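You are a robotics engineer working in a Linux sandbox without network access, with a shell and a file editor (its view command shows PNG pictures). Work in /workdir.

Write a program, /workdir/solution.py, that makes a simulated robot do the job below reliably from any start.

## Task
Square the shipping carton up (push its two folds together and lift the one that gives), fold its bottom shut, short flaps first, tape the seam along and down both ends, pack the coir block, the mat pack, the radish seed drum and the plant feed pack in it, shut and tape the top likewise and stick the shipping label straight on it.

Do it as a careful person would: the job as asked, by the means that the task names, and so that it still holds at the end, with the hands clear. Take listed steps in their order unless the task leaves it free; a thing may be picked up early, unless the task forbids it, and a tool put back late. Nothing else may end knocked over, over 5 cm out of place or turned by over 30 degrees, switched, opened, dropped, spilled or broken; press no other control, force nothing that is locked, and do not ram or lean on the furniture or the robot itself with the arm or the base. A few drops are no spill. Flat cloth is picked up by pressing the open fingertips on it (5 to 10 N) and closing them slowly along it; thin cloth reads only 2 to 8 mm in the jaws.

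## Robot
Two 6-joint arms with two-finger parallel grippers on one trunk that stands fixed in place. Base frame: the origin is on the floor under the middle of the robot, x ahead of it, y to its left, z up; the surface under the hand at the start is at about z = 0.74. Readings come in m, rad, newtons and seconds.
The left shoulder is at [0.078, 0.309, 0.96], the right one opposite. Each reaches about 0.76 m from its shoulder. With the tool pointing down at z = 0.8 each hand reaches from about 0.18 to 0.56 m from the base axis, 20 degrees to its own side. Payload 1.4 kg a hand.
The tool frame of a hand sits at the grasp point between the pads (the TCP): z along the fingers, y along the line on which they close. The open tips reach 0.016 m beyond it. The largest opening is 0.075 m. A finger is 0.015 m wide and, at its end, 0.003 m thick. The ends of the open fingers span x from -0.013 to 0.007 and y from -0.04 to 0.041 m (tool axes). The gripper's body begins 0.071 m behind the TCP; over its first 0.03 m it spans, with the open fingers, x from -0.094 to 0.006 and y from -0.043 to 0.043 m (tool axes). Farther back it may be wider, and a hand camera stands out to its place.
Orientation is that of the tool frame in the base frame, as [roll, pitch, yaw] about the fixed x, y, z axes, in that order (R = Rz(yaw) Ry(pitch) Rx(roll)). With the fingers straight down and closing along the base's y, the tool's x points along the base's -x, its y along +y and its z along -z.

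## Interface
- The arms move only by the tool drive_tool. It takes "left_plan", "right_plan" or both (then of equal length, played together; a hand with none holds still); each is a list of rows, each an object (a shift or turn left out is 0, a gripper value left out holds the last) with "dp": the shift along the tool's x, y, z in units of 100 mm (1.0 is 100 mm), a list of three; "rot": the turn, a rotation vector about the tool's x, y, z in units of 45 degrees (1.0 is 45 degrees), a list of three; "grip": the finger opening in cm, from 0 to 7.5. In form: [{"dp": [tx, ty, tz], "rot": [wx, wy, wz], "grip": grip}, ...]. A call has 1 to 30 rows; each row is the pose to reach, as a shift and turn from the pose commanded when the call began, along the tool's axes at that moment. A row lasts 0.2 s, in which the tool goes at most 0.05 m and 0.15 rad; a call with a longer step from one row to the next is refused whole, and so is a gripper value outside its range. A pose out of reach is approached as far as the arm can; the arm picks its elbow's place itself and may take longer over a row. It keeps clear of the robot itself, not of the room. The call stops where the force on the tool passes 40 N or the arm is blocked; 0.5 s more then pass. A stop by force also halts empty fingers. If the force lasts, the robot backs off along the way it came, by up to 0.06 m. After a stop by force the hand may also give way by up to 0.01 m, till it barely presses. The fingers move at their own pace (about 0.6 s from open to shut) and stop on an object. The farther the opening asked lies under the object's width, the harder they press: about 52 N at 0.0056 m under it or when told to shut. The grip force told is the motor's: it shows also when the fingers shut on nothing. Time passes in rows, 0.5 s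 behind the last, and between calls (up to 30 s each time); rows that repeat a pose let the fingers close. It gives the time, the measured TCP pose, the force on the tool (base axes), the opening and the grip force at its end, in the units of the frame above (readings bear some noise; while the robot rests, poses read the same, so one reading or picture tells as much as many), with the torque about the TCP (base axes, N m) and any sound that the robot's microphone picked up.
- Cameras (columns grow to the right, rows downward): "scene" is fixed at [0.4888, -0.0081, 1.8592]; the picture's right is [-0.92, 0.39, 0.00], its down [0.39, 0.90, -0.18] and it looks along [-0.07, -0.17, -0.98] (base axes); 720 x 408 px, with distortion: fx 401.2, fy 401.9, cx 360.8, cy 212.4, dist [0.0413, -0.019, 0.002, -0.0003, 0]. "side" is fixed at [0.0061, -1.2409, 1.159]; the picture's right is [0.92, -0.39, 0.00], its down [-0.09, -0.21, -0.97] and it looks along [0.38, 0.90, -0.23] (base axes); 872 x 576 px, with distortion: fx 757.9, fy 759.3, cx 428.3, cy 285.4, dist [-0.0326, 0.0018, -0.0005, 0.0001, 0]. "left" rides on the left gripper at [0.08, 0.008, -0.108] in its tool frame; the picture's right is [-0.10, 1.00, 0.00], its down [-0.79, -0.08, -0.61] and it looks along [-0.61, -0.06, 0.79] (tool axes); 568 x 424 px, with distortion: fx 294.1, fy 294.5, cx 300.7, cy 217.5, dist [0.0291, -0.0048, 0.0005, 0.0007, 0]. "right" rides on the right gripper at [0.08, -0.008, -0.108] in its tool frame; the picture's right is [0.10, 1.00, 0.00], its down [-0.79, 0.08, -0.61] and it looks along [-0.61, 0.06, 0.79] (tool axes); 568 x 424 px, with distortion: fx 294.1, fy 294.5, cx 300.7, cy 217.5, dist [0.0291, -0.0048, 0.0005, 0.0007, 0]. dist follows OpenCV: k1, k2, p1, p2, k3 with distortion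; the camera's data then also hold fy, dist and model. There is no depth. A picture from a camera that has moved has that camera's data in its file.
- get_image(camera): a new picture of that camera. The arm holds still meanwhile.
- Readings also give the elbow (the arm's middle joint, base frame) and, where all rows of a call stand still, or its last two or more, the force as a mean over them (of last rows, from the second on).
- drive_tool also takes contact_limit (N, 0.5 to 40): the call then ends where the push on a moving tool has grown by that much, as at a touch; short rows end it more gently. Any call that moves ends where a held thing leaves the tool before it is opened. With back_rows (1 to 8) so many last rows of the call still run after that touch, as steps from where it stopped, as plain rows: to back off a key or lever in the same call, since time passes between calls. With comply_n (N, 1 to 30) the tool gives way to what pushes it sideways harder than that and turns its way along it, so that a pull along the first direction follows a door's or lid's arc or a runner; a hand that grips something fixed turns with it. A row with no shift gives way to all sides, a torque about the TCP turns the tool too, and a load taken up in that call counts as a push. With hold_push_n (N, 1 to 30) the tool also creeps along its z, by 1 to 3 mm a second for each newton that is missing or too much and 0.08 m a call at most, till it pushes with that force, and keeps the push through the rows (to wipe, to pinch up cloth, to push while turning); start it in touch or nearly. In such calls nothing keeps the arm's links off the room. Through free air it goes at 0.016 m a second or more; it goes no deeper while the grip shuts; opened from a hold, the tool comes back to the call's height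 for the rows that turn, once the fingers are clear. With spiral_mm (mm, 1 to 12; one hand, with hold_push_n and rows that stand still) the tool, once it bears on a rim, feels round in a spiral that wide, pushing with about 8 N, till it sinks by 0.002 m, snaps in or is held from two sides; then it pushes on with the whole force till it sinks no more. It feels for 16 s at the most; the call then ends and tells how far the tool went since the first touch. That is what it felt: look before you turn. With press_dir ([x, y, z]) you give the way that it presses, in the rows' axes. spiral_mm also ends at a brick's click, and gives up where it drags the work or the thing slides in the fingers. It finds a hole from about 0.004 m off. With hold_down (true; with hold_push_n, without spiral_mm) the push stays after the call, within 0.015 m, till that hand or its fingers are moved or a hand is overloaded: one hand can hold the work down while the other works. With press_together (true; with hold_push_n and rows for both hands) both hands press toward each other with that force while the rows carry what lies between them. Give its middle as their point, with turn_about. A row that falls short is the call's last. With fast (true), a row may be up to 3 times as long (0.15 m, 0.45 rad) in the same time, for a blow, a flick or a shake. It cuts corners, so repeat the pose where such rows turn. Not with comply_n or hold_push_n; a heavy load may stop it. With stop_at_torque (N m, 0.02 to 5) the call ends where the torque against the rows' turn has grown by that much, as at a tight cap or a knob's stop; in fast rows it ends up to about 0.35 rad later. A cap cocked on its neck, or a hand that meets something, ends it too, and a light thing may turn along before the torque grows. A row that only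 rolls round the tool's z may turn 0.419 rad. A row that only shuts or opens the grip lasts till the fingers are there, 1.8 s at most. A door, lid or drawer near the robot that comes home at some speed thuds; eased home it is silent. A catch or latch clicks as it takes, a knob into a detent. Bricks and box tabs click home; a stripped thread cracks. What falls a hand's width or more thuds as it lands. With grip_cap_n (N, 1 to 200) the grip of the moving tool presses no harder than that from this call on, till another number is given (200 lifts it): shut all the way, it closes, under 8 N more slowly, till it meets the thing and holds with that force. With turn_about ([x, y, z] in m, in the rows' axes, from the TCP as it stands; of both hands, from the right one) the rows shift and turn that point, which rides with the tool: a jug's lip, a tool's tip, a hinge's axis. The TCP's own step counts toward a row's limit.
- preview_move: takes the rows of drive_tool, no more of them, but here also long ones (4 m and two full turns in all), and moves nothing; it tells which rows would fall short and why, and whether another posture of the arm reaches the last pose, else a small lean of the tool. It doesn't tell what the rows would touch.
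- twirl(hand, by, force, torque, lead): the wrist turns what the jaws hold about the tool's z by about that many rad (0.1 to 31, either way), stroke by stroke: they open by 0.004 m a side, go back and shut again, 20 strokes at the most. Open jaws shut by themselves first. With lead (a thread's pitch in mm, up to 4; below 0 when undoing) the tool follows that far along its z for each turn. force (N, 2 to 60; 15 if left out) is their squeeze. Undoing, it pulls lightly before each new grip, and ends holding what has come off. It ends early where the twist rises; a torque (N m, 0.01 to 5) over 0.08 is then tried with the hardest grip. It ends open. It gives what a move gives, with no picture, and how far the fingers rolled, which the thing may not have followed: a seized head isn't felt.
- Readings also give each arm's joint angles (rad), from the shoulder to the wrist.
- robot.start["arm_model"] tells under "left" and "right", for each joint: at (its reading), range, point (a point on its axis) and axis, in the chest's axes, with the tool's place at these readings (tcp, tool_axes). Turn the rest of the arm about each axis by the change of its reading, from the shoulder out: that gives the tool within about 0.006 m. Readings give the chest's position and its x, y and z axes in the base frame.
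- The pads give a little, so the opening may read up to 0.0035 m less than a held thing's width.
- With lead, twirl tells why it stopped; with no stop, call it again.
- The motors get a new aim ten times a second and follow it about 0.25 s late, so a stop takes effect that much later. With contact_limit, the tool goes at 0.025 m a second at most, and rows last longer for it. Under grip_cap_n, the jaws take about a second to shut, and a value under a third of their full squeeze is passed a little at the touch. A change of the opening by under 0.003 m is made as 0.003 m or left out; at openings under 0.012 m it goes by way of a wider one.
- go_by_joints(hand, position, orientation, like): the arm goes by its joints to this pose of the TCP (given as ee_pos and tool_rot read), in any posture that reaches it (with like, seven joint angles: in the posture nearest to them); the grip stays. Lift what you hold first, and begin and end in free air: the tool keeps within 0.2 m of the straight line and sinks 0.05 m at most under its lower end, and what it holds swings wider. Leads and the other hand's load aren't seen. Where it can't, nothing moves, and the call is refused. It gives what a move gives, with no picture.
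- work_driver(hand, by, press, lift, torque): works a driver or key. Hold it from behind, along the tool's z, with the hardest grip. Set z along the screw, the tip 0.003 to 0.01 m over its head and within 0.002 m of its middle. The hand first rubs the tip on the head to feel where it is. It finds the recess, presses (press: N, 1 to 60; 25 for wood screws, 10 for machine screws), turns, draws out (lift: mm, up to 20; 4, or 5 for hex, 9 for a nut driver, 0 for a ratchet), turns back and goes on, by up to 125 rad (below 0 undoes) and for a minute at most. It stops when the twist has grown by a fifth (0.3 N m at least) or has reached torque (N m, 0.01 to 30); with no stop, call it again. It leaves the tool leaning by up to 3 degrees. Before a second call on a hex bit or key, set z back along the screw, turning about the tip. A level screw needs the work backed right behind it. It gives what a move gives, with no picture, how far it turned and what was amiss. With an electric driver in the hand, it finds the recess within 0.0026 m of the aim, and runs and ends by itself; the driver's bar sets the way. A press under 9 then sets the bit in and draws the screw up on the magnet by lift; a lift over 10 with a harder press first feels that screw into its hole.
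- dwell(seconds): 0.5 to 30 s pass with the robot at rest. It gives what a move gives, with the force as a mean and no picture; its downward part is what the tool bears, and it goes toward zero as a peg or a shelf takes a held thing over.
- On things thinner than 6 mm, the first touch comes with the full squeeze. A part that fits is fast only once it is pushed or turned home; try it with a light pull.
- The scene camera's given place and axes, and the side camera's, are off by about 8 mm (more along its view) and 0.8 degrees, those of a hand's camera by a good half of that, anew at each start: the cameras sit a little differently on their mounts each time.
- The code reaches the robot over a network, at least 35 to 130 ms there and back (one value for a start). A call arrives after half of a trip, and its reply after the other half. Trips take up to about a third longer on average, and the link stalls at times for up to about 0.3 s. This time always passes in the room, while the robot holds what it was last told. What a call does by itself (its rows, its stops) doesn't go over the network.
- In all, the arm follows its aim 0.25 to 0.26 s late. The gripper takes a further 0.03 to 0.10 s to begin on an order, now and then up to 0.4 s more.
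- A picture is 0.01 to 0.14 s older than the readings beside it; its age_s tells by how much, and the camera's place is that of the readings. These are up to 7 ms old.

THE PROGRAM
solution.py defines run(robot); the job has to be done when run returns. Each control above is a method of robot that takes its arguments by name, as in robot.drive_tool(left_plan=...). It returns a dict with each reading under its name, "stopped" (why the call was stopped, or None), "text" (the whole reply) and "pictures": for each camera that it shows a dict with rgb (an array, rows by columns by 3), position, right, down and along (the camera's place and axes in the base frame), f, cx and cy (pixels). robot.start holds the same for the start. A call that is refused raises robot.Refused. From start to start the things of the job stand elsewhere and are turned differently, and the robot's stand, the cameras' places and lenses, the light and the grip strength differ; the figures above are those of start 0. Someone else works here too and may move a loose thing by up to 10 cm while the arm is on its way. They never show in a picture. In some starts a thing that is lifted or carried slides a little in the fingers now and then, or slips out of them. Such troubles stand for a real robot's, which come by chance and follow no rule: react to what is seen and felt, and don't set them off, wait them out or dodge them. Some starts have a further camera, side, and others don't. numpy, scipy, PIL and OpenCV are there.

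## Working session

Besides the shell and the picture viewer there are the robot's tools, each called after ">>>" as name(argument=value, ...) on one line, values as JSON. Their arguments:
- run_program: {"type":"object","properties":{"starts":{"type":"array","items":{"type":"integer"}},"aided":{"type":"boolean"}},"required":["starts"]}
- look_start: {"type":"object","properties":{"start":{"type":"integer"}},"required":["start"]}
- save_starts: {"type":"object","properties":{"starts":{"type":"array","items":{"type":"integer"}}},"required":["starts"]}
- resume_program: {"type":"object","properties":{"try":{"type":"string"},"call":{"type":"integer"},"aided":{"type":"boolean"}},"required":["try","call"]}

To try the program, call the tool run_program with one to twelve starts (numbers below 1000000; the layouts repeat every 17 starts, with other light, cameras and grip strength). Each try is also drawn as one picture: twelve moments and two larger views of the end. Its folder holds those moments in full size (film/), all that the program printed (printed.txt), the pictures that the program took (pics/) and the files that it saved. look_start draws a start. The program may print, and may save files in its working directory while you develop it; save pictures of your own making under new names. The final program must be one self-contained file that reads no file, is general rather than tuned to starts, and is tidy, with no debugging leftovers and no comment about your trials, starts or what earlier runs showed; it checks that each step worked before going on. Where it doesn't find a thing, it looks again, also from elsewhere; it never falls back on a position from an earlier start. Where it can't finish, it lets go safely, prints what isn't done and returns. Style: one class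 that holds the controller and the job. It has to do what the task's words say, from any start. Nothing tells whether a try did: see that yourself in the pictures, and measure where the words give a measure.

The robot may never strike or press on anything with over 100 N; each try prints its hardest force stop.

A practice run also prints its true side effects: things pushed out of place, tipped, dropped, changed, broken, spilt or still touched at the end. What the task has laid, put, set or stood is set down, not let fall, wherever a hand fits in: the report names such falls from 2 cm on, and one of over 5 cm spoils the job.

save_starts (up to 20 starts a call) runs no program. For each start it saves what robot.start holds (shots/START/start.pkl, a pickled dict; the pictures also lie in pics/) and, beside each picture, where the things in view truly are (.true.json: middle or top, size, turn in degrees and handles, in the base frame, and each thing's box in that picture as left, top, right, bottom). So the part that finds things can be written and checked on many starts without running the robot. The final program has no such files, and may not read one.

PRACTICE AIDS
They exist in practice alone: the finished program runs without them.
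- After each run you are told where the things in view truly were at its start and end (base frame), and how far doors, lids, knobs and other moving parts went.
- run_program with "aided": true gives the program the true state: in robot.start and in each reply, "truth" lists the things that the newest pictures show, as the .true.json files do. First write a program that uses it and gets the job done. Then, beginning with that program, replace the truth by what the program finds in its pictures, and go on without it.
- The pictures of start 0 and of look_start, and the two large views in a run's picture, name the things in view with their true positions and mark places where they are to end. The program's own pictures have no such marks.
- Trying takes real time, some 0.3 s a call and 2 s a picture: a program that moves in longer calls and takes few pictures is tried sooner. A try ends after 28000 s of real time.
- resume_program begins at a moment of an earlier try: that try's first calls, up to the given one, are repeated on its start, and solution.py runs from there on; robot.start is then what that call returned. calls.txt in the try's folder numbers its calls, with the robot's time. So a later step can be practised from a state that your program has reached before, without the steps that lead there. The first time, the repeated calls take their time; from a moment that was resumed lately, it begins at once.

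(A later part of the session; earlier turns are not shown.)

```bash
cd /workdir; cat src/30_control.py
```

```text
# ---------------------------------------------------------------- the robot and its job

class Packer:
    """The controller of both arms, and the job."""

    def __init__(self, robot):
        self.robot = robot
        self.reading = robot.start
        self.rehearsal = None
        self.arms = {}
        for hand in SIDE:
            self.arms[hand] = Record(
                q=self.joints(hand), command=self.read_pose(hand), in_step=True, lag=FRICTION_LAG.copy(),
                slack=np.zeros(6), bias=np.zeros(6), error=np.zeros(13), grip=robot.start[hand + "_finger_gap"],
                push=ZERO, contact=TIP, load=None, weight=0.0, weight_at=ZERO, held=np.zeros((0, 4)))
        self.table, self.table_z = None, 0.74
        self.things, self.zones = {}, {}
        self.mounts = {camera: np.zeros(6) for camera in ("left", "right", "scene")}
        self.lenses = {}
        self.first_view = [self.view(camera, robot.start["pictures"][camera]) for camera in self.mounts][-1]
        self.work = self.gun_home = self.missed = self.label = None
        self.heard, self.tape_force, self.nudged, self.peeled = "", 7.5, False, False
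        self.taped, self.moved, self.fallen = set(), set(), set()
        self.packed, self.tries, self.seed = {}, Counter(), 0

    # ------------------------------------------------------------ readings

    def read_pose(self, hand):
        R = Rotation.from_euler("xyz", self.reading[hand + "_tool_rot"]).as_matrix()
        return np.array(self.reading[hand + "_ee_pos"], float), R

    def joints(self, hand):
        return self.arms[hand].q if self.rehearsal else inverse(*self.read_pose(hand), hand)[0]

    def pose(self, hand):
        """Where the tool is."""
        return Way(*true_forward(self.joints(hand), hand, self.arms[hand].error))

    def tip(self, hand):
        pose = self.pose(hand)
        return pose.p + pose.R @ TIP

    def aim(self, hand):
        """Where the tool was last told to be."""
        arm = self.arms[hand]
        return Way(*true_forward(arm.q, hand, arm.error), arm.grip, arm.push)

    def gap(self, hand):
        return self.arms[hand].grip if self.rehearsal else self.reading[hand + "_finger_gap"]

    # ------------------------------------------------------------ motion

    def spring_offset(self, hand, q, push):
        """How far the soft joints must be driven past q to bear the load and give the push."""
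        arm = self.arms[hand]
        torque = joint_torques(q, hand, arm.weight_at, arm.weight * Z) if arm.weight else 0
        return (torque + (joint_torques(q, hand, arm.contact, push) if np.any(push) else 0)) / STIFFNESS

    def move(self, speed=0.12, joints=False, hold=0, **ways):
        """Moves one or both hands through their ways, in straight lines or by the joints."""
        ways = {hand: way if isinstance(way, list) else [way] for hand, way in ways.items()}
        legs = max(map(len, ways.values()))
        for hand, given in ways.items():
            ways[hand] = [self.aim(hand)]
            for way in given + given[-1:] * (legs - len(given)):
                ways[hand].append(way if way.grip is not None else way._replace(grip=ways[hand][-1].grip))

        def state(hand, at):
            leg, error = min(int(at), legs - 1), self.arms[hand].error
            (a, b), part = ways[hand][leg:leg + 2], at - leg
            if joints:
                q, room = true_inverse(b.p, b.R, hand, error)
                first = true_inverse(a.p, a.R, hand, error)[0] if leg else self.arms[hand].q
                q = first + part * (q - first)
            else:
                q, room = true_inverse(a.p + part * (b.p - a.p), a.R @ spin(part * unspin(a.R.T @ b.R)), hand, error)
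            if room < -0.03:
                raise Trouble(f"the {hand} hand cannot reach that far")
            return q, a.grip + part * (b.grip - a.grip), a.push + part * (b.push - a.push)

        if self.rehearsal:
            return self.imagine({hand: [state(hand, leg + 1) for leg in range(legs)] for hand in ways})
        marks, spans = np.linspace(0, legs, 4 * legs + 1), 0.01
        for hand in ways:
            q = np.array([q + self.spring_offset(hand, q, push) / 2 for q, _, push in (state(hand, m) for m in marks)])
            p, R = forward(q, hand)
            turns = np.maximum(norm(unspin(np.swapaxes(R[:-1], 1, 2) @ R[1:])), np.abs(np.diff(q, axis=0)).max(1) / 1.5)
            spans = np.maximum(spans, np.maximum(norm(np.diff(p, axis=0)) / speed, turns / min(0.62, 0.2 + 3 * speed)))
        times = np.r_[0, np.cumsum(spans)]
        pace = np.r_[0.6, np.ones(max(0, int(np.ceil(times[-1] / 0.2 - 1.6)))), 0.7, 0.3, np.zeros(hold)]
        steps = np.interp(np.cumsum(pace) / pace.sum() * times[-1], times, marks)
        self.play({hand: [state(hand, at) for at in steps] for hand in ways})

    def play(self, states, **options):
        """Drives through rows of (joint angles, grip, push), leading each joint by its friction."""
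        if self.rehearsal:
            return self.imagine(states)
        paths = {hand: [] for hand in states}
        for row in zip(*states.values()):
            ends, cuts = {}, 1
            for hand, (q, grip, push) in zip(states, row):
                arm = self.arms[hand]
                arm.slack = np.clip(arm.slack + np.clip((q - arm.q) / (0.15 * DEG), -1.2, 1.2), -1, 1)
                arm.bias = arm.bias * np.exp(-np.abs(q - arm.q).max() / 0.3)
                lead = q + arm.slack * arm.lag + arm.bias + self.spring_offset(hand, q, push)
                p, R = forward(np.clip(lead, Q_LOW + vec(0, 0, 0.3, 0, 0, 0) + 0.01, Q_HIGH - 0.01), hand)
                p0, R0 = (paths[hand] or [arm.command])[-1][:2]
                turn = unspin(R0.T @ R)
                ends[hand] = p0, R0, p - p0, turn, None if grip == arm.grip and not options else grip
                cuts = max(cuts, int(max(norm(p - p0) / 0.049, norm(turn) / 0.146)) + 1)
                arm.q, arm.grip, arm.push = q, grip, push
            for hand, (p, R, shift, turn, grip) in ends.items():
                paths[hand] += [(p + shift * k / cuts, R @ spin(turn * k / cuts), grip) for k in range(1, cuts + 1)]
        count = max(map(len, paths.values()))
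        for chunk in np.array_split(np.arange(count), -(-count // 30)):
            self.send({hand: [path[k] for k in chunk] for hand, path in paths.items()}, options)

    def send(self, paths, options):
        plans = {}
        for hand, path in paths.items():
            p0, R0 = self.arms[hand].command
            plans[hand + "_plan"] = [
                {"dp": (R0.T @ (p - p0) * 10).tolist(), "rot": (unspin(R0.T @ R) / (45 * DEG)).tolist(),
                 **({} if grip is None else {"grip": float(np.clip(100 * grip, 0, 7.5))})} for p, R, grip in path]
        try:
            self.reading = self.robot.drive_tool(**plans, **options)
        except self.robot.Refused as refusal:
            raise Trouble(f"a move was refused: {refusal}") from None
        self.heard += str(self.reading.get("heard", ""))
        fault = self.reading["stopped"] or next((key for key in self.reading if "out of reach" in key), None)
        for hand, path in paths.items():
            self.arms[hand].command = path[-1][:2]
        if not fault:
            return
        for hand, arm in self.arms.items():
            stopped = hand in paths or f"({hand} hand)" in fault
            arm.in_step = stopped and "measured one" in fault
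            if stopped:
                arm.command, arm.q = self.read_pose(hand), self.joints(hand)
                arm.slack, arm.bias, arm.push = np.zeros(6), np.zeros(6), ZERO
        raise Trouble(f"a move was cut short: {fault}")

    def resync(self, hand):
        """After a stop, makes the robot's commanded pose a known one again. Needs free air."""
        arm = self.arms[hand]
        p, R = forward(arm.q, hand)
        try:
            self.reading = self.robot.go_by_joints(hand=hand, position=p.tolist(), like=np.insert(arm.q, 2, 0).tolist(),
                                                   orientation=Rotation.from_matrix(R).as_euler("xyz").tolist())
        except self.robot.Refused:
            return
        arm.command, arm.in_step = (p, R), not self.reading["stopped"]

    def settle(self, *hands):
        """Takes out what the joints of free hands still lag behind."""
        for hand in hands:
            arm = self.arms[hand]
            miss = arm.q - self.joints(hand)
            way = np.sign(miss) * (np.abs(miss) > 0.12 * DEG)
            arm.bias = arm.bias + miss * (way * arm.slack > 0.9)
            arm.slack = np.where(way != 0, way, arm.slack)
        self.play({hand: [(self.arms[hand].q, self.arms[hand].grip, self.arms[hand].push)] * 2 for hand in hands})

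    def shift(self, hand, by, speed=0.12, push=ZERO, grip=None):
        aim = self.aim(hand)
        self.move(speed, **{hand: Way(aim.p + by, aim.R, grip, push)})

    def set_grip(self, hand, opening, force=200):
        """Opens or shuts the fingers; whether they then hold something is for the caller to check."""
        arm = self.arms[hand]
        with suppress(Trouble):
            self.play({hand: [(arm.q, opening, arm.push)]}, grip_cap_n=force)

    def wait(self, seconds):
        if not self.rehearsal:
            self.reading = self.robot.dwell(seconds=seconds)

    # ------------------------------------------------------------ planning

    def rehearse(self, steps, choice, cost=0.0):
        """Goes through steps in thought, on a table without the goods. Tells how awkward they are and what they sweep."""
        twin = copy(self)
        twin.arms, twin.things = deepcopy(self.arms), {name: thing for name, thing in self.things.items() if name not in GOODS}
        twin.rehearsal = run = Record(room=1, gap=1, apart=1, balls=[], boxes=[], carton=self.things["carton"], choice=choice)
        steps(twin, choice)
        balls = np.vstack(run.balls)
        lack = np.maximum(1 - vec(run.room / 0.13, run.gap / 0.015, run.apart / 0.015), 0)
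        return changed(run, cost=cost + 5 * lack @ lack, balls=balls[balls[:, 2] - balls[:, 3] < self.table_z + 0.08])

    def imagine(self, states):
        run = self.rehearsal
        for hand, rows in states.items():
            arm = self.arms[hand]
            q = np.array([row[0] for row in rows])
            arm.q, arm.grip, arm.push = rows[-1]
            balls = self.balls(hand, q)
            run.room = min(run.room, true_inverse(*true_forward(q, hand, arm.error), hand, arm.error)[1].min())
            run.gap = min(run.gap, self.clearance(hand, balls, ignore=("table", "carton", "gun", "arm")).min())
            run.balls.append(balls.reshape(-1, 4))
        run.apart = min(run.apart, ball_gap(self.balls("left"), self.balls("right")))
        self.imagine_carton()

    def imagine_carton(self):
        run, carton = self.rehearsal, self.things["carton"]
        if carton is run.carton:
            return
        run.carton, boxes = carton, solid(carton)
        points = np.vstack([lattice(box, 5) for box in boxes])
        run.gap = min(run.gap, self.inside_table(carton.p) - 0.05 - 0.03 * abs(carton.R[2, 1]) + max(points[:, 2].min() - self.table_z, 0),
                      *[box_distance(points, box).min() for box in ROBOT_BODY + solid(self.things["feeder"]) + solid(self.things["leaflet"])])
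        run.boxes += boxes

    def note(self, name, *stages):
        """Keeps track of the poses that a thing goes through."""
        for stage in stages:
            self.things[name] = stage
            if self.rehearsal:
                self.imagine_carton()

    def zone_gap(self, points):
        """How far points are from what the steps to come will sweep."""
        gap = np.ones(points.shape[:-1])
        for zone in self.zones.values():
            for box in zone.boxes:
                gap = np.minimum(gap, box_distance(points, box))
            for ball in zone.balls:
                gap = np.minimum(gap, norm(points - ball[:3]) - ball[3])
        return gap

    def free_room(self, points, ignore):
        boxes = [box for name, thing in self.things.items() if name not in ignore for box in solid(thing)]
        return np.min([self.inside_table(points), *[box_distance(points, box) for box in boxes]], 0)

    def inside_table(self, points):
        return (TABLE / 2 - np.abs((points - self.table.p) @ self.table.R)[..., :2]).min(-1)

    def balls(self, hand, q=None, grip=None):
        """Balls that fill an arm and what it holds; those of the fingers and of the held thing come last."""
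        arm = self.arms[hand]
        local = link_balls(hand, self.gap(hand) if grip is None else grip)
        local[-1] = np.vstack([local[-1], arm.held])
        parts = []
        q = inverse(*true_forward(arm.q if q is None else q, hand, arm.error), hand)[0]
        for (origin, R), part in zip(links(q, hand), local):
            centres = origin[..., None, :] + part[:, :3] @ np.swapaxes(R, -1, -2)
            parts.append(np.concatenate([centres, np.broadcast_to(part[:, 3:], centres[..., :1].shape)], -1))
        return np.concatenate(parts, -2)

    def clearance(self, hand, balls, touch=(), ignore=(), extra=()):
        """Gap to the surroundings. The fingers and what they hold may meet the things named in touch."""
        centres, radii = balls[..., :3], balls[..., 3]
        blunt = balls.shape[-2] - FINGER_BALLS - len(self.arms[hand].held)
        gaps = [(box_distance(centres[..., 5:, :], box) - radii[..., 5:]).min(-1) - 0.005 for box in ROBOT_BODY]
        if "table" not in ignore:
            gaps.append((centres[..., 2] - radii - self.table_z)[..., :blunt if "table" in touch else None].min(-1) + 0.005)
        solids = [(box, name in touch) for name, thing in self.things.items() if name not in ignore
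                  for box in solid(thing)] + [(box, True) for box in extra]
        for box, touched in solids:
            some = slice(5, blunt if touched else None)
            gaps.append((box_distance(centres[..., some, :], box) - radii[..., some]).min(-1))
        if "arm" not in ignore:
            gaps.append(ball_gap(balls, self.balls(OTHER[hand])) - 0.01)
        return np.min(gaps, 0)

    def rate(self, hand, p, R, grip=0.0, cost=0.0, touch=(), ignore=(), extra=None, ample=0.03, spare=0.3):
        """Costs of candidate runs of tool poses (candidates by steps); extra holds further boxes for each step."""
        p, R = np.broadcast_to(p, R.shape[:-1]), R
        q, room = true_inverse(p, R, hand, self.arms[hand].error)
        room = room.min(1) - (np.abs(np.diff(q, axis=1)).max((1, 2), initial=0) > 1.5)
        cost = cost + 4 * np.maximum(1 - room / spare, 0) ** 2
        keep = np.flatnonzero(room > 0.03)
        if not len(keep):
            raise Trouble(f"no pose of the {hand} hand reaches there")
        keep = keep[np.argsort(cost[keep])[:min(600, 2000 // q.shape[1])]]
        balls = self.balls(hand, q[keep], grip)
        if extra is None:
            gap = self.clearance(hand, balls, touch, ignore).min(1)
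        else:
            gap = np.min([self.clearance(hand, balls[:, k], touch, ignore, more) for k, more in enumerate(extra)], 0)
        cost = cost[keep] + 6 * np.maximum(1 - gap / ample, 0) ** 2
        return [Record(index=keep[k], cost=cost[k], gap=gap[k], room=room[keep[k]], balls=balls[k],
                       ways=[Way(*pose) for pose in zip(p[keep[k]], R[keep[k]])]) for k in np.argsort(cost)[:60]]

    def easer(self, hand, ways, pitches, skews=(0,), tilts=(0,)):
        """A function that turns poses about the fingertips, as little as the arm needs to get through the given ones."""
        skew, tilt, pitch = grid(skews, tilts, pitches)
        before, after = rot(Z, skew), rot(X, tilt) @ rot(Y, pitch)
        R = before[:, None] @ np.array([way.R for way in ways]) @ after[:, None]
        k = self.rate(hand, np.array([way.p + way.R @ TIP for way in ways]) - R @ TIP, R, ways[0].grip,
                      (skew ** 2 + tilt ** 2 + pitch ** 2 / 2) / 20 ** 2, ignore=("table", "carton", "arm"), ample=0.02, spare=0.2)[0].index
        return lambda way: by_tip(way.p + way.R @ TIP, before[k] @ way.R @ after[k], way.grip, way.push)

    def route(self, hand, goal, grip):
        """Joint angles on a clear way to the goal."""
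        start, random = self.arms[hand].q, np.random.default_rng(self.seed)
        ends = self.clearance(hand, self.balls(hand, np.array([start, goal]), grip))

        def clear(q, want):
            need = np.minimum(*(gap - 0.004 + want * norm(q - end) for gap, end in zip(ends, (start, goal))))
            return self.clearance(hand, self.balls(hand, q, grip)) > np.minimum(need, want)

        def passable(a, b, want):
            return clear(np.linspace(a, b, 4 + int(np.abs(b - a).max() / 0.07)), want).all()

        for want in (0.03, 0.02, 0.008):
            if passable(start, goal, want):
                return [goal]
            vias = start + random.uniform(-0.4, 1.4, (500, 1)).clip(0, 1) * (goal - start)
            vias = vias + random.uniform(0.08, 0.6, (500, 1)) * random.normal(vec(0, -0.9, 0, 0, 0, 0), 0.8, (500, 6))
            vias = np.clip(vias, Q_LOW + vec(0.1, 0.1, 0.5, 0.1, 0.1, 0.1), Q_HIGH - 0.1)
            p, R = forward(vias, hand)
            vias = vias[(p[:, 0] > 0.05) & (np.abs(p[:, 1]) < 0.75) & (p[:, 2] < 1.35) & (norm(inverse(p, R, hand)[0] - vias) < 0.01)]
            nodes = np.vstack([start, goal, vias[clear(vias, want)][:150]])
            lengths, checked = norm((nodes[:, None] - nodes) * vec(1, 1, 1, 0.7, 0.7, 0.7)) + 0.2, set()
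            for _ in range(400):
                before, path = dijkstra(lengths, indices=1, return_predecessors=True)[1], [0]
                while path[-1] > 1 or len(path) == 1:
                    path.append(before[path[-1]])
                if path[-1] < 0:
                    break
                for a, b in sorted(set(zip(path, path[1:])) - checked, key=min):
                    if not passable(nodes[a], nodes[b], want):
                        lengths[a, b] = lengths[b, a] = np.inf
                        break
                    checked.add((a, b))
                else:
                    return list(nodes[path[1:]])
        raise Trouble(f"no clear way for the {hand} hand")

    def travel(self, **goals):
        """Brings one hand, or one after the other, through free air to a pose."""
        for hand, goal in goals.items():
            arm = self.arms[hand]
            q, room = true_inverse(goal.p, goal.R, hand, arm.error)
            if room < 0:
                raise Trouble(f"the {hand} hand cannot reach that far")
            if not arm.in_step:
                self.resync(hand)
            route = [q] if self.rehearsal else self.route(hand, q, max(self.gap(hand), goal.grip or 0))
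            ways = [Way(*true_forward(via, hand, arm.error)) for via in route[:-1]] + [goal]
            self.move(0.21, joints=True, **{hand: ways})

    def make_way(self, hand, balls):
        if ball_gap(self.balls(hand), balls).min() < 0.08:
            self.stow(hand, outward=20)

    def stow(self, *hands, outward=75):
        """Folds arms away to their sides."""
        for hand in hands:
            q = vec(-outward * DEG, -0.35, 2.0, 0.9, np.pi / 2, 0)
            if np.abs(q - self.arms[hand].q).max() > 0.05:
                self.travel(**{hand: Way(*true_forward(q, hand, self.arms[hand].error))})
```

```bash
cd /workdir; cat mk; cat rs; cat stop.py new.py; grep -n "STOP" -B12 -A10 dev*.py | head -120
```

```text
#!/bin/bash
# mk STARTS|- job files : builds the dev solution.py and dry-runs it
cd /workdir; cat src/[0-8]*.py > lib.py; cat lib.py dev.py ${@:2} > solution.py; [ $1 = - ] && python3 -m py_compile solution.py || ./dry.py $1 2>&1 | tail -${TAIL:-6}
#!/usr/bin/env python3
# rs RUN MARK : writes st.py (state for a resume) and tells the call number
import sys,pickle,glob,zlib
d=glob.glob(f'/workdir/runs/{sys.argv[1]}*')[0]; b=open(f'{d}/mark_{sys.argv[2]}.pk','rb').read()
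open('/workdir/st.py','w').write(f'STATE={b!r}\n'); print(d,'call',pickle.loads(zlib.decompress(b))[0])
STOP='long flaps'
NEW={'nudged':False,'moved':set(),'peeled':False}
88-        v = super().look(camera); s.keep(v); return v
89-    def keep(s, v):
90-        if not s.robot.fake: open(f'view{s.robot.n:04d}_{v.camera}.pk', 'wb').write(zlib.compress(pickle.dumps((changed(v, tints=None, warmth=None, nearness=None, maps={}), s.state() | {'T': s.robot.T})), 1))
91-    def pic(s, *cs):
92-        for c in cs:
93-            try: s.robot.get_image(camera=c)
94-            except s.robot.Refused: pass
95-        s.box()
96-    def state(s): return {k: v for k, v in vars(s).items() if k not in ('robot', 'first_view', 'reading')} | {'zones': {}, 'reading': {k: v for k, v in s.reading.items() if k.startswith(('left_', 'right_', 'clock'))}}
97-    def mark(s, name):
98-        if 'side' in s.robot.start['pictures'] or getattr(s, '_side', 0): s._side = 1; s.pic('side')
99-        log('==', s.robot.n, name); open(f'mark_{s.robot.n}.pk', 'wb').write(zlib.compress(pickle.dumps((s.robot.n, name, s.state(), s.robot.T))))
100:        if globals().get('STOP', '~') in name: raise SystemError('stop')
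101-def run(robot):
102-    t0 = time.time(); spy = Spy(robot); C = globals().get('Dry', Dev)
103-    try:
104-        if 'STATE' in globals():
105-            s = C.__new__(C); spy.n, name, st, T = pickle.loads(zlib.decompress(STATE)); vars(s).update(globals().get('NEW', {}) | st); s.robot = spy; spy.T = T
106-            if spy.fake:
107-                for h in SIDE: robot.setp(h, *s.arms[h].command); robot.st[h + '_finger_gap'] = s.gap(h)
108-            if s.work: s.zones['work'] = s.rehearse(Packer.closing_steps, s.work)
109-            else: s.plan_work()
110-            s.work_on(); s.stow(*SIDE)
```

```bash
cd /workdir; ./Q 099_start83 "bottom's short" | cut -c1-220 | head -50
```

```text
>> folding the bottom's short flaps
267 L 432,19,1036 e1,-1,0 r0 F-5,5,-2 g41
268 R 433,-193,1032 e0,1,-4 r1 F-7,-3,-4 g39
   confirm .73/457 at 440,-87,868 y-91 w89 1,1,-2,0 0,0,1,0 err 2,-2,-2 max 4
274 L 430,21,988 e-1,1,-3 r1 F10,-4,4 g41 R 430,-194,989 e-3,0,-2 r1 F8,1,3 g39
275 L 430,-4,992 e0,3,3 r1 F-8,9,-4 g41 R 433,-171,988 e-1,-4,-2 r1 F-9,-6,-2 g39 # b:9,8,-1,-1 t:0,0,0,1 w87 [.363,-.084,.87] y-89 t90
   fold [10.0,9.0] 4.931
276 L 429,-26,984 e-1,-1,1 r0 F-8,12,-2 g41 R 433,-151,982 e-2,-2,-2 r1 F-7,-7,-1 g39 # b:32,29,-1,-1 t:0,0,0,1 w87 [.362,-.084,.87] y-89 t90
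   fold [32.0,29.0] 5.01
277 L 429,-44,966 e-2,-2,-4 r1 F-8,11,-1 g41 R 435,-133,966 e-1,-1,-4 r1 F-6,-7,0 g39 # b:60,56,-1,-1 t:0,0,0,1 w87 [.362,-.084,.87] y-89 t90
   fold [57.0,54.0] 4.728
278 L 429,-51,943 e-1,3,-4 r1 F-8,9,2 g41 R 435,-124,941 e-1,-4,-7 r1 F1,-3,6 g39 # b:86,85,-1,-1 t:0,0,0,1 w87 [.361,-.084,.87] y-89 t90
   fold [81.0,83.0] 4.279
279 L 430,-39,908 e-1,2,-8 r1 F-2,0,4 g12 R 435,-133,910 e-2,-1,-7 r1 F1,2,7 g13 # b:115,111,-1,-1 t:0,0,0,1 w87 [.36,-.083,.87] y-89 t90
   fold [112.0,110.0] 3.53
280 L 431,-20,889 e-1,0,0 r1 F-10,5,0 g0 R 434,-152,887 e-2,0,-3 r1 F-7,-2,0 g0 # b:134,135,-1,-2 t:0,0,0,1 w87 [.362,-.083,.87] y-89 t90
   fold [134.0,135.0] 3.409
281 L 431,-13,887 e-2,-1,4 r1 F-10,4,1 g0 R 434,-159,883 e-3,2,1 r1 F-8,0,1 g0 # b:141,142,0,-1 t:0,0,0,1 w87 [.363,-.083,.87] y-89 t90
   fold [142.0,144.0] 3.737
283 L 434,-21,1013 e3,-1,-3 r0 F4,-4,0 g0 R 434,-154,1013 e-1,0,-3 r1 F-1,1,-5 g0 # b:86,87,0,-1 t:0,0,0,1 w87 [.361,-.083,.87] y-89 t90
284 R 316,-226,1050 e-1,0,2 r1 F4,0,4 g0 # b:86,87,0,-1 t:0,0,1,1 w87 [.361,-.083,.87] y-89 t90
285 L 358,74,1041 e0,2,-2 r1 F8,-3,3 g0
   carton .84/433 at 438,-86,868 y-90 w88 87,89,-2,-1 -1,0,1,0 err 1,-1,-2 max 2
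== 291 folding the bottom's short flaps
   park True False [.24,-.74,.772] 30.0 .049 .0 .487 .052
>> standing the carton bottom up at -30 degrees
   carry left 45 0 1.141 .301 .103 [.44,-.09,.868]
292 R 316,-394,1020 e-2,-1,3 r1 F4,-1,4 g0
293 L 353,-58,1026 e-3,2,-3 r1 F-1,0,2 g40
   confirm .77/216 at 436,-85,868 y-90 w88 87,90,0,-2 -1,0,1,-1 err -1,0,-2 max 3
297 L 357,-58,976 e-2,1,-2 r1 F0,1,4 g40
298 L 358,-58,975 e-1,1,-2 r0 F-1,1,3 g3 # b:86,87,-2,-1 t:0,0,1,1 w87 [.361,-.083,.87] y-90 t90
299 L 345,-66,980 e-6,3,-9 r3 F7,-5,2 g3 # b:86,87,-3,-1 t:0,0,0,1 w87 [.356,-.086,.872] y-84 t88
300 L 342,-84,985 e-7,4,-9 r2 F-4,7,-3 g3 # b:86,87,-3,-1 t:0,0,0,1 w87 [.361,-.1,.879] y-72 t86
301 L 351,-114,985 e-4,2,-9 r2 F-4,9,-5 g3 # b:86,87,-3,-1 t:0,0,0,1 w87 [.376,-.124,.879] y-55 t85
302 L 370,-152,986 e-4,-1,-5 r1 F-6,12,-5 g3 # b:86,87,-3,-1 t:0,0,0,1 w87 [.398,-.151,.879] y-31 t85
303 L 379,-143,978 e3,3,0 r1 F4,-10,4 g3 # b:86,87,0,-1 t:0,0,0,1 w87 [.403,-.149,.87] y-30 t87
304 L 377,-144,973 e0,1,-4 r1 F5,-10,3 g40 # b:86,87,-1,-1 t:0,0,0,1 w87 [.406,-.144,.87] y-30 t90
305 L 377,-150,1024 e1,-2,0 r1 F-5,12,-7 g40
306 R 371,-238,973 e-1,-1,-3 r0 F-6,4,0 g0
307 L 361,69,1041 e2,1,-1 r1 F0,0,3 g0
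   carton .78/403 at 446,-81,867 y-30 w88 87,87,1,-3 -2,0,1,-1 err 0,-2,-3 max 3
== 313 standing the carton bottom up at -30 degrees
```

```bash
cd /workdir; python3 - <<'E'
from ed import *
sub('''deepest, seconds = (146, 15) if short else (92, 10)''','''deepest, seconds = (146 if self.packed else 156, 15) if short else (92, 10)''',1)
sub('''np.interp(angle, (100, 150), (18, 3)) if short''','''np.interp(angle, (100, 160), (18, 0)) if short''',1)
E
./rs 099_start83 266; ./mk - st.py new.py stop.py; tail -c 100 solution.py | tail -2 | cut -c1-100
```

```text
/workdir/runs/099_start83 call 266
NEW={'nudged':False,'moved':set(),'peeled':False}
STOP='long flaps'
```

>>> resume_program(try="099_start83", call=266, aided=true)

```text
start 83: the program ran to its end; ended at 658 s after 74 calls; force stops 0; side effects: none; picture: runs/101_start83/film.png
truly, at the start (base frame, m): shipping carton middle [0.364, -0.29, 0.745], turned -116.0 degrees; coir block middle [0.635, -0.324, 0.759], turned 75.0 degrees; shipping carton inside top [0.324, -0.271, 0.822], turned -116.0 degrees; mat pack middle [0.576, -0.217, 0.757], turned -19.0 degrees; radish seed drum middle [0.518, -0.475, 0.765], turned -95.0 degrees; plant feed pack middle [0.48, -0.552, 0.764], turned 2.0 degrees; shipping label middle [0.566, 0.113, 0.818], turned -150.0 degrees; shipping carton back bottom flap middle [0.219, -0.386, 0.754], turned to 0.0 degrees (shut 90.0, open 0.0); shipping carton right bottom flap middle [0.209, -0.415, 0.748], turned to -0.0 degrees (shut 90.0, open 0.0); shipping carton back wall middle [0.299, -0.425, 0.754], turned to 178.0 degrees (shut 90.0, open 0.0); shipping carton front bottom flap middle [0.284, -0.251, 0.745], turned to 0.0 degrees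 (shut 90.0, open 0.0); shipping carton left bottom flap middle [0.301, -0.226, 0.751], turned to 0.0 degrees (shut 90.0, open 0.0); shipping carton left wall middle [0.378, -0.263, 0.751], turned to 2.0 degrees (shut 90.0, open 0.0); shipping carton back top flap middle [0.379, -0.464, 0.754], turned to 0.0 degrees (shut 90.0, open 0.0); shipping carton front top flap middle [0.444, -0.329, 0.745], turned to 0.0 degrees (shut 90.0, open 0.0); shipping carton left top flap middle [0.454, -0.3, 0.751], turned to 0.0 degrees (shut 90.0, open 0.0)
truly, at the end (base frame, m): shipping carton middle [0.399, -0.155, 0.87], turned -28.0 degrees; coir block middle [0.635, -0.324, 0.759], turned 75.0 degrees; shipping carton inside top [0.435, -0.087, 0.914], turned -28.0 degrees; mat pack middle [0.41, -0.044, 0.757], turned 6.0 degrees; radish seed drum middle [0.2, -0.548, 0.765], turned 116.0 degrees; plant feed pack middle [0.48, -0.552, 0.764], turned 2.0 degrees; shipping label middle [0.566, 0.113, 0.818], turned -150.0 degrees; shipping carton front bottom flap middle [0.413, -0.128, 0.943], turned to 53.2 degrees (shut 90.0, open 0.0); shipping carton left bottom flap middle [0.374, -0.056, 0.915], turned to 91.5 degrees (shut 90.0, open 0.0); shipping carton back bottom flap middle [0.458, -0.047, 0.943], turned to 53.1 degrees (shut 90.0, open 0.0); shipping carton right bottom flap middle [0.496, -0.119, 0.915], turned to 92.5 degrees (shut 90.0, open 0.0); shipping carton left wall middle [0.341, -0.038, 0.87], turned to 89.3 degrees (shut 90.0, open 0.0); shipping carton back wall middle [0.472, -0.02, 0.87], turned to 90.7 degrees (shut 90.0, open 0.0); shipping carton front top flap middle [0.4, -0.154, 0.781], turned to 1.7 degrees (shut 90.0, open 0.0);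 shipping carton left top flap middle [0.341, -0.038, 0.785], turned to -0.0 degrees (shut 90.0, open 0.0); shipping carton back top flap middle [0.471, -0.02, 0.781], turned to 0.8 degrees (shut 90.0, open 0.0)
truly, parts that move: shipping carton back bottom flap turns from 90 (shut) to 0 (open) degrees: 0 at the start, -6.2 to 90.4 on the way, 53.1 at the end; shipping carton right bottom flap turns from 90 (shut) to 0 (open) degrees: -0 at the start, -0 to 152.5 on the way, 92.5 at the end; shipping carton back wall turns from 90 (shut) to 0 (open) degrees: 178 at the start, 45 to 178 on the way, 90.7 at the end; shipping carton front bottom flap turns from 90 (shut) to 0 (open) degrees: 0 at the start, -3.4 to 90.5 on the way, 53.2 at the end; shipping carton left bottom flap turns from 90 (shut) to 0 (open) degrees: 0 at the start, 0 to 150.7 on the way, 91.5 at the end; shipping carton left wall turns from 90 (shut) to 0 (open) degrees: 2 at the start, 2 to 135 on the way, 89.3 at the end; shipping carton back top flap turns from 90 (shut) to 0 (open) degrees: 0 at the start, -2.5 to 5.5 on the way, 0.8 at the end; shipping carton front top flap turns from 90 (shut) to 0 (open) degrees: 0 at the start, 0 to 6.1 on the way, 1.7 at the end
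```

```bash
cd /workdir; grep -v confirm runs/101_start83/log.txt | grep -E "fold|# b" | cut -c1-190 | sed -n '8,50p'; grep -c NEAR runs/101_start83/log.txt
```

```text
   fold [146.0, 148.0] 4.182
   fold [150.0, 153.0] 4.695
== 292 folding the bottom's short flaps
>> folding the bottom's long flaps
   fold [8.0, 5.0] 6.813
   fold [16.0, 22.0] 7.805
   fold [27.0, 36.0] 8.675
   fold [41.0, 55.0] 9.093
   fold [67.0, 85.0] 8.257
   fold [86.0, 91.0] 8.355
== 338 folding the bottom's long flaps
0
```

```bash
cd /workdir; ./Q 101_start83 "bottom's long" | cut -c1-200 | head -30; echo; ./Q 100_start83 "bottom's long" | cut -c1-200 | head -18
```

```text
>> folding the bottom's long flaps
315 L 479,-9,1036 e-1,-2,0 r1 F-10,7,-6 g40 # b:91,92,0,-1 w87 [.402,-.143,.87] y-30 t90
316 R 394,-143,1037 e-2,-1,-2 r1 F6,2,3 g41
   confirm .77/349 at 443,-80,869 y-30 w87 91,92,0,-1 -2,-4,1,0 err 0,-3,-1 max 4
322 L 479,-9,983 e-2,-1,-7 r1 F11,-6,4 g40 R 395,-143,993 e-1,-1,0 r0 F7,1,2 g41
323 L 463,-28,984 e0,2,-8 r1 F-3,8,-3 g40 R 408,-126,989 e-2,-3,-4 r1 F-7,-7,-4 g41 # b:91,92,6,4 w87 [.403,-.146,.87] y-29 t90
   fold [8.0,5.0] 6.813
324 L 459,-31,984 e9,9,-5 r3 F11,1,4 g40 R 414,-115,988 e-9,-2,-3 r2 F2,-2,7 g42 # b:91,92,24,12 w87 [.402,-.146,.87] y-28 t90
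   fold [16.0,22.0] 7.805
325 L 456,-37,984 e11,7,-2 r4 F10,4,5 g40 R 418,-110,978 e-12,-1,-9 r3 F3,-1,5 g41 # b:91,92,47,17 t:0,0,5,-2 w88 [.399,-.152,.869] y-28 t90
   fold [27.0,36.0] 8.675
326 L 451,-42,979 e11,5,-1 r4 F8,3,7 g40 R 420,-107,966 e-15,-1,-15 r5 F2,-2,6 g41 # b:91,92,65,35 t:0,0,6,-2 w88 [.398,-.153,.869] y-29 t90
   fold [41.0,55.0] 9.093
327 L 444,-53,961 e8,2,-7 r3 F4,4,9 g40 R 425,-101,946 e-14,-2,-23 r5 F-1,-4,7 g41 # b:91,92,88,68 t:0,0,6,-2 w89 [.398,-.153,.869] y-29 t90
   fold [67.0,85.0] 8.257
328 L 440,-47,930 e1,3,1 r1 F-1,1,11 g0 R 429,-101,926 e-8,3,-3 r3 F-3,-2,14 g0 # b:92,92,90,90 t:0,0,1,2 w90 [.4,-.15,.87] y-29 t90
   fold [86.0,91.0] 8.355
330 L 458,-28,1029 e1,-1,0 r1 F-11,6,-5 g0 R 418,-126,1027 e1,1,-2 r1 F-6,-3,-5 g0 # b:91,92,53,53 t:0,0,1,0 w89 [.399,-.155,.87] y-28 t90
331 L 368,57,1030 e2,1,-1 r1 F8,-4,3 g0
332 R 357,-197,1008 e-1,-1,-2 r1 F-7,3,-4 g0
   carton .82/402 at 436,-89,868 y-28 w91 92,93,55,53 -3,-4,2,0 err 1,-1,-2 max 2
== 338 folding the bottom's long flaps
EXC SystemError('stop') work_on:2277 mark:2377
real 150 cpu 11 clock 655.7

>> folding the bottom's long flaps
314 L 483,-9,1034 e-1,-1,-1 r0 F-9,6,-6 g40 # b:86,87,-1,-1 w87 [.406,-.144,.87] y-30 t90
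315 R 398,-144,1036 e-3,0,-2 r1 F6,1,3 g41
   confirm .73/363 at 446,-82,869 y-30 w87 81,87,0,-1 -2,-5,1,0 err 0,-3,-1 max 3
321 L 482,-8,984 e-2,0,-6 r1 F11,-4,3 g40 R 399,-144,994 e-1,0,1 r0 F6,2,4 g41
322 L 467,-28,985 e0,2,-7 r1 F1,4,-5 g40 R 411,-127,991 e-3,-2,-2 r1 F-5,-6,-2 g41 # b:86,87,6,4 w87 [.405,-.147,.87] y-29 t90
   fold [7.0,6.0] 6.777
323 L 464,-33,984 e9,8,-4 r3 F12,3,5 g41 R 418,-118,990 e-10,-3,-1 r2 F1,-2,6 g41 # b:86,87,24,13 t:0,0,1,0 w88 [.405,-.149,.87] y-29 t90
   fold [17.0,20.0] 7.81
324 L 458,-38,984 e11,7,-1 r3 F12,3,6 g40 R 423,-112,976 e-12,-1,-11 r3 F3,-1,5 g41 # b:88,87,51,18 t:0,0,7,-2 w88 [.401,-.156,.869] y-29 t90
   fold [28.0,39.0] 8.6
325 L 454,-43,976 e11,5,-3 r3 F4,8,10 g41 R 426,-110,964 e-13,-2,-16 r4 F4,-1,4 g41 # b:88,88,73,15 t:0,0,12,-2 w89 [.393,-.168,.868] y-31 t89
   fold [43.0,58.0] 8.937
326 L 436,-63,975 e-3,-7,10 r2 F1,4,12 g39 R 429,-97,942 e-14,4,-24 r5 F0,-2,7 g38 # b:88,89,74,11 t:0,0,12,-8 w92 [.374,-.196,.869] y-32 t90
   fold [61.0,90.0] 8.614
327 L 439,-57,941 e0,0,0 r0 F0,0,1 g6 R 428,-104,923 e0,0,0 r0 F1,0,2 g12
    ! stopped : stopped in row 6 (left hand): the held thing left the tool; the commanded pose is now the measured one # b:87,89,67,-51 t:0,0,12,-17 w92 [.355,-.223,.87] 
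TROUBLE a move was cut short: stopped in row 6 (left hand): the held thing left the tool; the commanded pose is now the measured one fold_flaps:1554 fold_pair:1513 move:6
```

```bash
cd /workdir; cat > lf.py <<'E'
import re,sys,glob
for d in sorted(sum([glob.glob(f'runs/{p}*') for p in sys.argv[2:]],[])):
    try: t=open(d+'/log.txt').read()
    except: continue
    for m in re.finditer(r">> folding the %s's long flaps\n(.*?)\n(==|TROUBLE)"%sys.argv[1],t,re.S):
        b=m.group(1); k=sys.argv[1][0]
        a=re.findall(k+r':(-?\d+),(-?\d+),(-?\d+),(-?\d+).*?\[(-?[\d.]+),(-?[\d.]+)',b)
        if not a: continue
        z=re.search(r'confirm.*?\n\d+ L -?\d+,-?\d+,(\d+) e-?\d+,-?\d+,(-?\d+).*?R -?\d+,-?\d+,(\d+) e-?\d+,-?\d+,(-?\d+)',b,re.S)
        sh=max(((float(x[4])-float(a[0][4]))**2+(float(x[5])-float(a[0][5]))**2)**.5 for x in a)
        print(d[5:],'s',a[0][0],a[0][1],'z',z and z.groups(),' '.join(f'{x[2]}/{x[3]}' for x in a[1:7]),'shift',round(sh*1000))
E
python3 lf.py bottom 097 098 099 | cut -c1-150
```

```text
(no output)
```

```bash
cd /workdir; grep -A8 ">> folding the bottom's long" runs/099_start51/log.txt | cut -c1-260; cat Q
```

```text
>> folding the bottom's long flaps
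 338 673s L 460,-15,1033 e-1,0,-2 r0 F-10,7,-6 g40
 339 676s R 381,-152,1033 e0,0,-3 r1 F-5,-3,-4 g40
   confirm 0.71/396 at 427,-88,866 y-30 w90 82,86,1,-1 1,-3,3,-1 err -1,-2,3 max 3
 345 680s L 462,-15,985 e1,0,-5 r1 F11,-6,4 g40 R 379,-153,991 e-2,-1,0 r0 F7,0,3 g40
 346 682s L 443,-34,985 e-1,3,-4 r1 F-5,8,-2 g40 R 397,-132,989 e-1,-2,-2 r0 F-9,-6,-4 g40
      box b:88,86,6,5 t:0,0,0,0 w88 [0.391, -0.151, 0.863] y-27 t89
   fold [11.0, 8.0] 6.698
 347 684s L 438,-43,983 e7,5,-4 r2 F9,1,3 g40 R 405,-120,988 e-8,0,0 r1 F2,-1,7 g40
#!/bin/bash
# Q RUN 'from' ['to'] : compact log of one step
d=$(ls -d /workdir/runs/$1* | tail -1); awk -v a="$2" -v b="${3:-^== }" '$0~a{f=1} f{print} f&&$0~b&&$0!~a{exit}' $d/log.txt | grep -v "   spot\|hardest" | sed -E 's/^ +box/ #/; s/ [bt]:0,0,0,0//g; s/^ ([0-9]+) [0-9]+s/\1/; s/\(the readings.*//; s/\b0\.([0-9])/.\1/g; s/, /,/g' | tr '\n' '~' | sed 's/~ #/ #/g' | tr '~' '\n' | cut -c1-${CUT:-170}
```

```bash
cd /workdir; sed -i 's/\\\[(-?\[\\d.\]+),(-?\[\\d.\]+)/\\[(-?[\\d.]+), (-?[\\d.]+)/; s/confirm.\*?\\n\\d+ L/confirm.*?\\n \\d+ \\d+s L/' lf.py; python3 lf.py bottom 097 098 099 | tr -d "'" | cut -c1-150
```

```text
097_start18 s 88 87 z (986, -5, 991, 0) 27/17 52/42 87/71 90/90 53/53 shift 3
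097_start34 s 87 87 z (990, -5, 998, 1) 36/20 63/41 90/75 90/90 53/53 shift 14
097_start35 s 85 89 z (970, -10, 983, 1) 24/13 48/19 68/48 90/90 90/90 53/53 shift 15
097_start36 s 86 88 z (982, -4, 984, -2) 17/29 36/53 70/84 90/90 53/53 shift 5
097_start37 s 86 88 z (979, -6, 983, -1) 26/18 48/40 83/75 90/90 53/53 shift 5
097_start38 s 88 86 z (979, -4, 980, -3) 28/18 53/41 89/72 90/90 53/53 shift 4
097_start41 s 87 88 z (996, -6, 999, -2) 8/6 28/21 54/45 88/77 90/90 53/53 shift 3
097_start47 s 86 87 z (994, -5, 997, -1) 29/21 56/42 90/76 90/90 53/53 shift 8
097_start48 s 89 86 z (995, -5, 998, -2) 26/17 53/39 88/74 90/90 53/53 shift 7
097_start50 s 88 87 z (979, -4, 986, 1) 23/22 54/38 89/71 90/90 53/53 shift 4
098_start100 s 87 87 z (978, -4, 980, -4) 26/16 54/33 86/67 90/90 53/53 shift 11
098_start117 s 88 88 z (991, -7, 997, -2) 6/5 27/16 54/37 88/72 90/90 53/53 shift 8
098_start40 s 87 88 z (981, -5, 985, -2) 29/17 55/34 88/68 90/90 53/53 shift 11
098_start44 s 86 87 z (987, -7, 994, 0) 30/18 56/42 90/73 90/90 53/53 shift 11
098_start57 s 87 87 z (993, -5, 998, -1) 25/20 52/41 90/75 90/90 53/53 shift 4
098_start66 s 87 86 z (980, -6, 982, -3) 31/23 58/49 90/82 90/90 53/53 shift 4
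098_start69 s 88 88 z (990, -5, 992, -2) 28/20 52/42 86/74 90/90 53/53 shift 4
098_start83 s 86 88 z (983, -8, 994, 1) 30/16 54/40 87/72 90/90 53/53 shift 8
099_start103 s 87 88 z (994, -4, 999, -1) 34/15 59/32 90/67 90/90 53/53 shift 14
099_start108 s 89 89 z (993, -4, 996, -1) 7/6 26/20 51/38 84/73 90/90 53/53 shift 4
099_start120 s 87 87 z (991, -6, 995, -2) 31/21 58/44 90/76 90/90 53/53 shift 6
099_start125 s 89 88 z (990, -5, 993, -1) 27/23 52/43 88/75 90/90 53/53 shift 3
099_start51 s 88 86 z (985, -5, 991, 0) 24/24 48/46 84/72 90/90 53/53 shift 7
099_start53 s 85 86 z (985, -5, 987, -3) 26/21 54/36 90/71 90/90 53/53 shift 9
099_start54 s 87 87 z (984, -6, 990, 0) 26/19 50/43 87/72 90/90 53/53 shift 3
099_start55 s 87 89 z (981, -5, 984, -1) 21/17 46/41 82/75 90/90 53/53 shift 2
099_start56 s 88 86 z (994, -5, 998, 0) 26/17 47/39 81/69 90/90 53/53 shift 6
099_start83 s 86 87 z (984, -7, 995, 2) 7/4 31/13 61/16 88/13 shift 33
099_start83 s 89 87 z (984, -7, 988, -4) 90/7 86/-17 shift 74
099_start83 s 88 88 z (983, -7, 987, -4) 90/0 86/-14 82/-57 shift 94
099_start83 s 88 88 z (969, -8, 990, -3) 90/-7 89/-15 83/-55 shift 81
099_start83 s 88 87 z (973, -7, 992, -5) 90/11 90/4 79/-43 shift 87
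099_start83 s 88 88 z (975, -11, 988, -5) 90/3 89/-20 84/-54 shift 84
099_start83 s 89 88 z (969, -10, 987, -5) 90/-7 90/-18 86/-53 41/-42 42/-34 42/-34 shift 147
099_start86 s 87 86 z (979, -5, 979, -5) 26/21 52/39 86/73 90/90 53/53 shift 3
099_start91 s 87 87 z (995, -5, 998, -2) 7/6 26/19 51/43 86/76 90/90 53/53 shift 5
```

```bash
cd /workdir; python3 - <<'E'
from ed import *
put('fold_pair','''    def fold_pair(self, walls, starts, deepest, force, way_at):
        """Both hands lead opposite flaps round their creases as hard as the card needs. The slower one gets the longer lever."""
        slower = first = min(starts.values())
        rises = vec(*[self.aim(hand).p[2] - self.pose(hand).p[2] for hand in walls])
        for stroke in range(14):
            target, ways, angles, lags = min(max(slower, first) + (22 if stroke else 12), deepest), {}, [], []
            for (hand, wall), rise in zip(walls.items(), rises):
                push = force * min((target - first) / 25, 1) * self.on_flap(wall, (slower + 2 * target) / 3)[1]
                ways[hand] = way_at(hand, max(target, starts[hand]), 0, rise * max(cos(target), 0))._replace(push=push)
            self.move(0.05, **ways)
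            for hand, wall in walls.items():
                aim, (hinge, inward) = max(target, starts[hand]), self.on_flap(wall, 0, 0, -0.006)
                arm = self.on_flap(wall, aim)[0] + self.pose(hand).p - ways[hand].p - hinge
                angles.append(np.arctan2(arm @ inward, arm[2]) / DEG + 6)
                lags.append(aim - angles[-1])
            slower, force = min(angles), np.clip(force + np.clip((max(lags) + np.mean(lags)) / 20, -1, 1.5), 2, 16)
            rises = np.clip(rises + (lags - np.mean(lags)) / 1000, -0.012, 0.012)
            log('   fold', np.round(angles), force, rises * 1000)
            if np.ptp(lags) > 25 or np.mean(angles) > deepest + 25:
                raise Trouble("a hand has lost its flap")
            if np.mean(angles) > deepest - max(5, 2.5 * (force - 7)):
                return
        raise Trouble("the flaps do not fold")
''')
E
grep -n "def fold_pair" -A3 src/60_carton.py | head -5; ./rs 099_start83 313; ./mk - st.py new.py stop.py
```

```text
212:    def fold_pair(self, walls, starts, deepest, force, way_at):
213-        """Both hands lead opposite flaps round their creases as hard as the card needs. The slower one gets the longer lever."""
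214-        slower = first = min(starts.values())
215-        rises = vec(*[self.aim(hand).p[2] - self.pose(hand).p[2] for hand in walls])
/workdir/runs/099_start83 call 313
```

>>> resume_program(try="099_start83", call=313, aided=true)

```text
start 83: the program ran to its end; ended at 656 s after 26 calls; force stops 0; side effects: none; picture: runs/102_start83/film.png
truly, at the start (base frame, m): shipping carton middle [0.364, -0.29, 0.745], turned -116.0 degrees; coir block middle [0.635, -0.324, 0.759], turned 75.0 degrees; shipping carton inside top [0.324, -0.271, 0.822], turned -116.0 degrees; mat pack middle [0.576, -0.217, 0.757], turned -19.0 degrees; radish seed drum middle [0.518, -0.475, 0.765], turned -95.0 degrees; plant feed pack middle [0.48, -0.552, 0.764], turned 2.0 degrees; shipping label middle [0.566, 0.113, 0.818], turned -150.0 degrees; shipping carton back bottom flap middle [0.219, -0.386, 0.754], turned to 0.0 degrees (shut 90.0, open 0.0); shipping carton right bottom flap middle [0.209, -0.415, 0.748], turned to -0.0 degrees (shut 90.0, open 0.0); shipping carton back wall middle [0.299, -0.425, 0.754], turned to 178.0 degrees (shut 90.0, open 0.0); shipping carton front bottom flap middle [0.284, -0.251, 0.745], turned to 0.0 degrees (shut 90.0, open 0.0); shipping carton left bottom flap middle [0.301, -0.226, 0.751], turned to 0.0 degrees (shut 90.0, open 0.0); shipping carton left wall middle [0.378, -0.263, 0.751], turned to 2.0 degrees (shut 90.0, open 0.0); shipping carton back top flap middle [0.379, -0.464, 0.754], turned to 0.0 degrees (shut 90.0, open 0.0); shipping carton front top flap middle [0.444, -0.329, 0.745], turned to 0.0 degrees (shut 90.0, open 0.0); shipping carton left top flap middle [0.454, -0.3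, 0.751], turned to 0.0 degrees (shut 90.0, open 0.0)
truly, at the end (base frame, m): shipping carton middle [0.402, -0.163, 0.87], turned -27.0 degrees; coir block middle [0.635, -0.324, 0.759], turned 75.0 degrees; shipping carton inside top [0.438, -0.094, 0.914], turned -27.0 degrees; mat pack middle [0.407, -0.048, 0.757], turned 6.0 degrees; radish seed drum middle [0.2, -0.548, 0.765], turned 116.0 degrees; plant feed pack middle [0.48, -0.552, 0.764], turned 2.0 degrees; shipping label middle [0.566, 0.113, 0.818], turned -150.0 degrees; shipping carton front bottom flap middle [0.416, -0.136, 0.943], turned to 53.2 degrees (shut 90.0, open 0.0); shipping carton left bottom flap middle [0.376, -0.062, 0.918], turned to 87.4 degrees (shut 90.0, open 0.0); shipping carton back bottom flap middle [0.458, -0.053, 0.943], turned to 53.0 degrees (shut 90.0, open 0.0); shipping carton right bottom flap middle [0.498, -0.126, 0.918], turned to 87.4 degrees (shut 90.0, open 0.0); shipping carton left wall middle [0.343, -0.045, 0.87], turned to 90.2 degrees (shut 90.0, open 0.0); shipping carton back wall middle [0.472, -0.026, 0.87], turned to 89.8 degrees (shut 90.0, open 0.0); shipping carton front top flap middle [0.403, -0.162, 0.781], turned to 1.6 degrees (shut 90.0, open 0.0); shipping carton left top flap middle [0.343, -0.045, 0.785], turned to -0.0 degrees (shut 90.0, open 0.0); shipping carton back top flap middle [0.472, -0.026, 0.781], turned to 0.7 degrees (shut 90.0, open 0.0)
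truly, parts that move: shipping carton back bottom flap turns from 90 (shut) to 0 (open) degrees: 0 at the start, -1.4 to 90.3 on the way, 53 at the end; shipping carton right bottom flap turns from 90 (shut) to 0 (open) degrees: -0 at the start, -0 to 90.3 on the way, 87.4 at the end; shipping carton back wall turns from 90 (shut) to 0 (open) degrees: 178 at the start, 89.8 to 178 on the way, 89.8 at the end; shipping carton front bottom flap turns from 90 (shut) to 0 (open) degrees: 0 at the start, -1 to 90.3 on the way, 53.2 at the end; shipping carton left bottom flap turns from 90 (shut) to 0 (open) degrees: 0 at the start, 0 to 90.3 on the way, 87.4 at the end; shipping carton left wall turns from 90 (shut) to 0 (open) degrees: 2 at the start, 2 to 90.2 on the way, 90.2 at the end; shipping carton back top flap turns from 90 (shut) to 0 (open) degrees: 0 at the start, -1.3 to 3.6 on the way, 0.7 at the end; shipping carton front top flap turns from 90 (shut) to 0 (open) degrees: 0 at the start, 0 to 8.8 on the way, 1.6 at the end
```

```bash
cd /workdir; ./Q 102_start83 "bottom's long" | cut -c1-200 | head -24
```

```text
>> folding the bottom's long flaps
314 L 483,-9,1033 e-2,-1,-2 r0 F-8,6,-6 g40 # b:86,87,-1,-1 w87 [.406,-.144,.87] y-30 t90
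315 R 399,-145,1036 e-1,-1,-2 r1 F7,1,3 g41
   confirm .74/346 at 446,-82,869 y-30 w87 87,86,0,-1 -2,-4,1,0 err -1,-3,-1 max 3
321 L 482,-8,983 e-2,0,-8 r2 F12,-5,3 g40 R 400,-145,995 e0,-1,2 r0 F6,2,4 g41
322 L 465,-28,990 e-2,2,-9 r2 F-5,8,-6 g40 R 411,-128,988 e-3,-3,-2 r1 F-8,-8,-3 g41 # b:86,87,6,4 w87 [.408,-.146,.87] y-28 t88
   fold [8.0,4.0] 6.863 [5.732,-.147]
323 L 463,-31,986 e8,9,-8 r3 F13,2,6 g41 R 419,-118,988 e-8,-3,-2 r2 F2,-2,6 g41 # b:86,87,21,14 t:0,0,3,0 w88 [.407,-.147,.87] y-27 t90
   fold [16.0,20.0] 7.813 [7.972,-2.388]
324 L 457,-37,985 e9,8,-7 r3 F12,3,5 g40 R 423,-112,978 e-11,-1,-7 r3 F3,-1,6 g41 # b:87,87,46,23 t:0,0,7,-1 w88 [.405,-.152,.869] y-28 t90
   fold [30.0,36.0] 8.459 [11.156,-5.571]
325 L 452,-45,975 e9,5,-9 r3 F4,6,8 g40 R 425,-108,960 e-14,-2,-15 r4 F3,-2,6 g41 # b:88,88,71,45 t:0,0,8,-1 w89 [.404,-.154,.869] y-28 t90
   fold [52.0,58.0] 8.256 [12.0,-8.5]
326 L 447,-52,951 e7,3,-2 r2 F2,5,11 g22 R 429,-104,936 e-13,-2,-14 r4 F-3,-4,12 g20 # b:90,90,90,73 t:0,0,5,0 w89 [.402,-.157,.869] y-28 t90
   fold [74.0,87.0] 7.984 [12.0,-12.0]
327 L 451,-45,929 e8,6,5 r2 F-2,3,11 g0 R 434,-102,927 e-7,4,1 r3 F-2,-2,15 g0 # b:90,90,90,90 t:0,0,1,3 w89 [.404,-.154,.87] y-28 t90
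   fold [85.0,91.0] 8.51 [12.0,-12.0]
329 L 463,-27,1030 e2,0,2 r1 F-12,6,-6 g0 R 422,-128,1028 e1,0,-1 r0 F-6,-4,-4 g1 # b:87,87,53,53 t:0,0,1,0 w90 [.402,-.163,.87] y-27 t90
330 L 370,53,1029 e0,-2,-3 r1 F8,-4,3 g0
331 R 360,-197,1008 e-2,1,-2 r1 F-6,3,-3 g1
   carton .85/418 at 438,-96,871 y-28 w94 87,88,56,54 -5,-1,2,0 err 0,-2,1 max 3
== 337 folding the bottom's long flaps
EXC SystemError('stop') work_on:2279 mark:2379
real 54 cpu 6 clock 653.6
```

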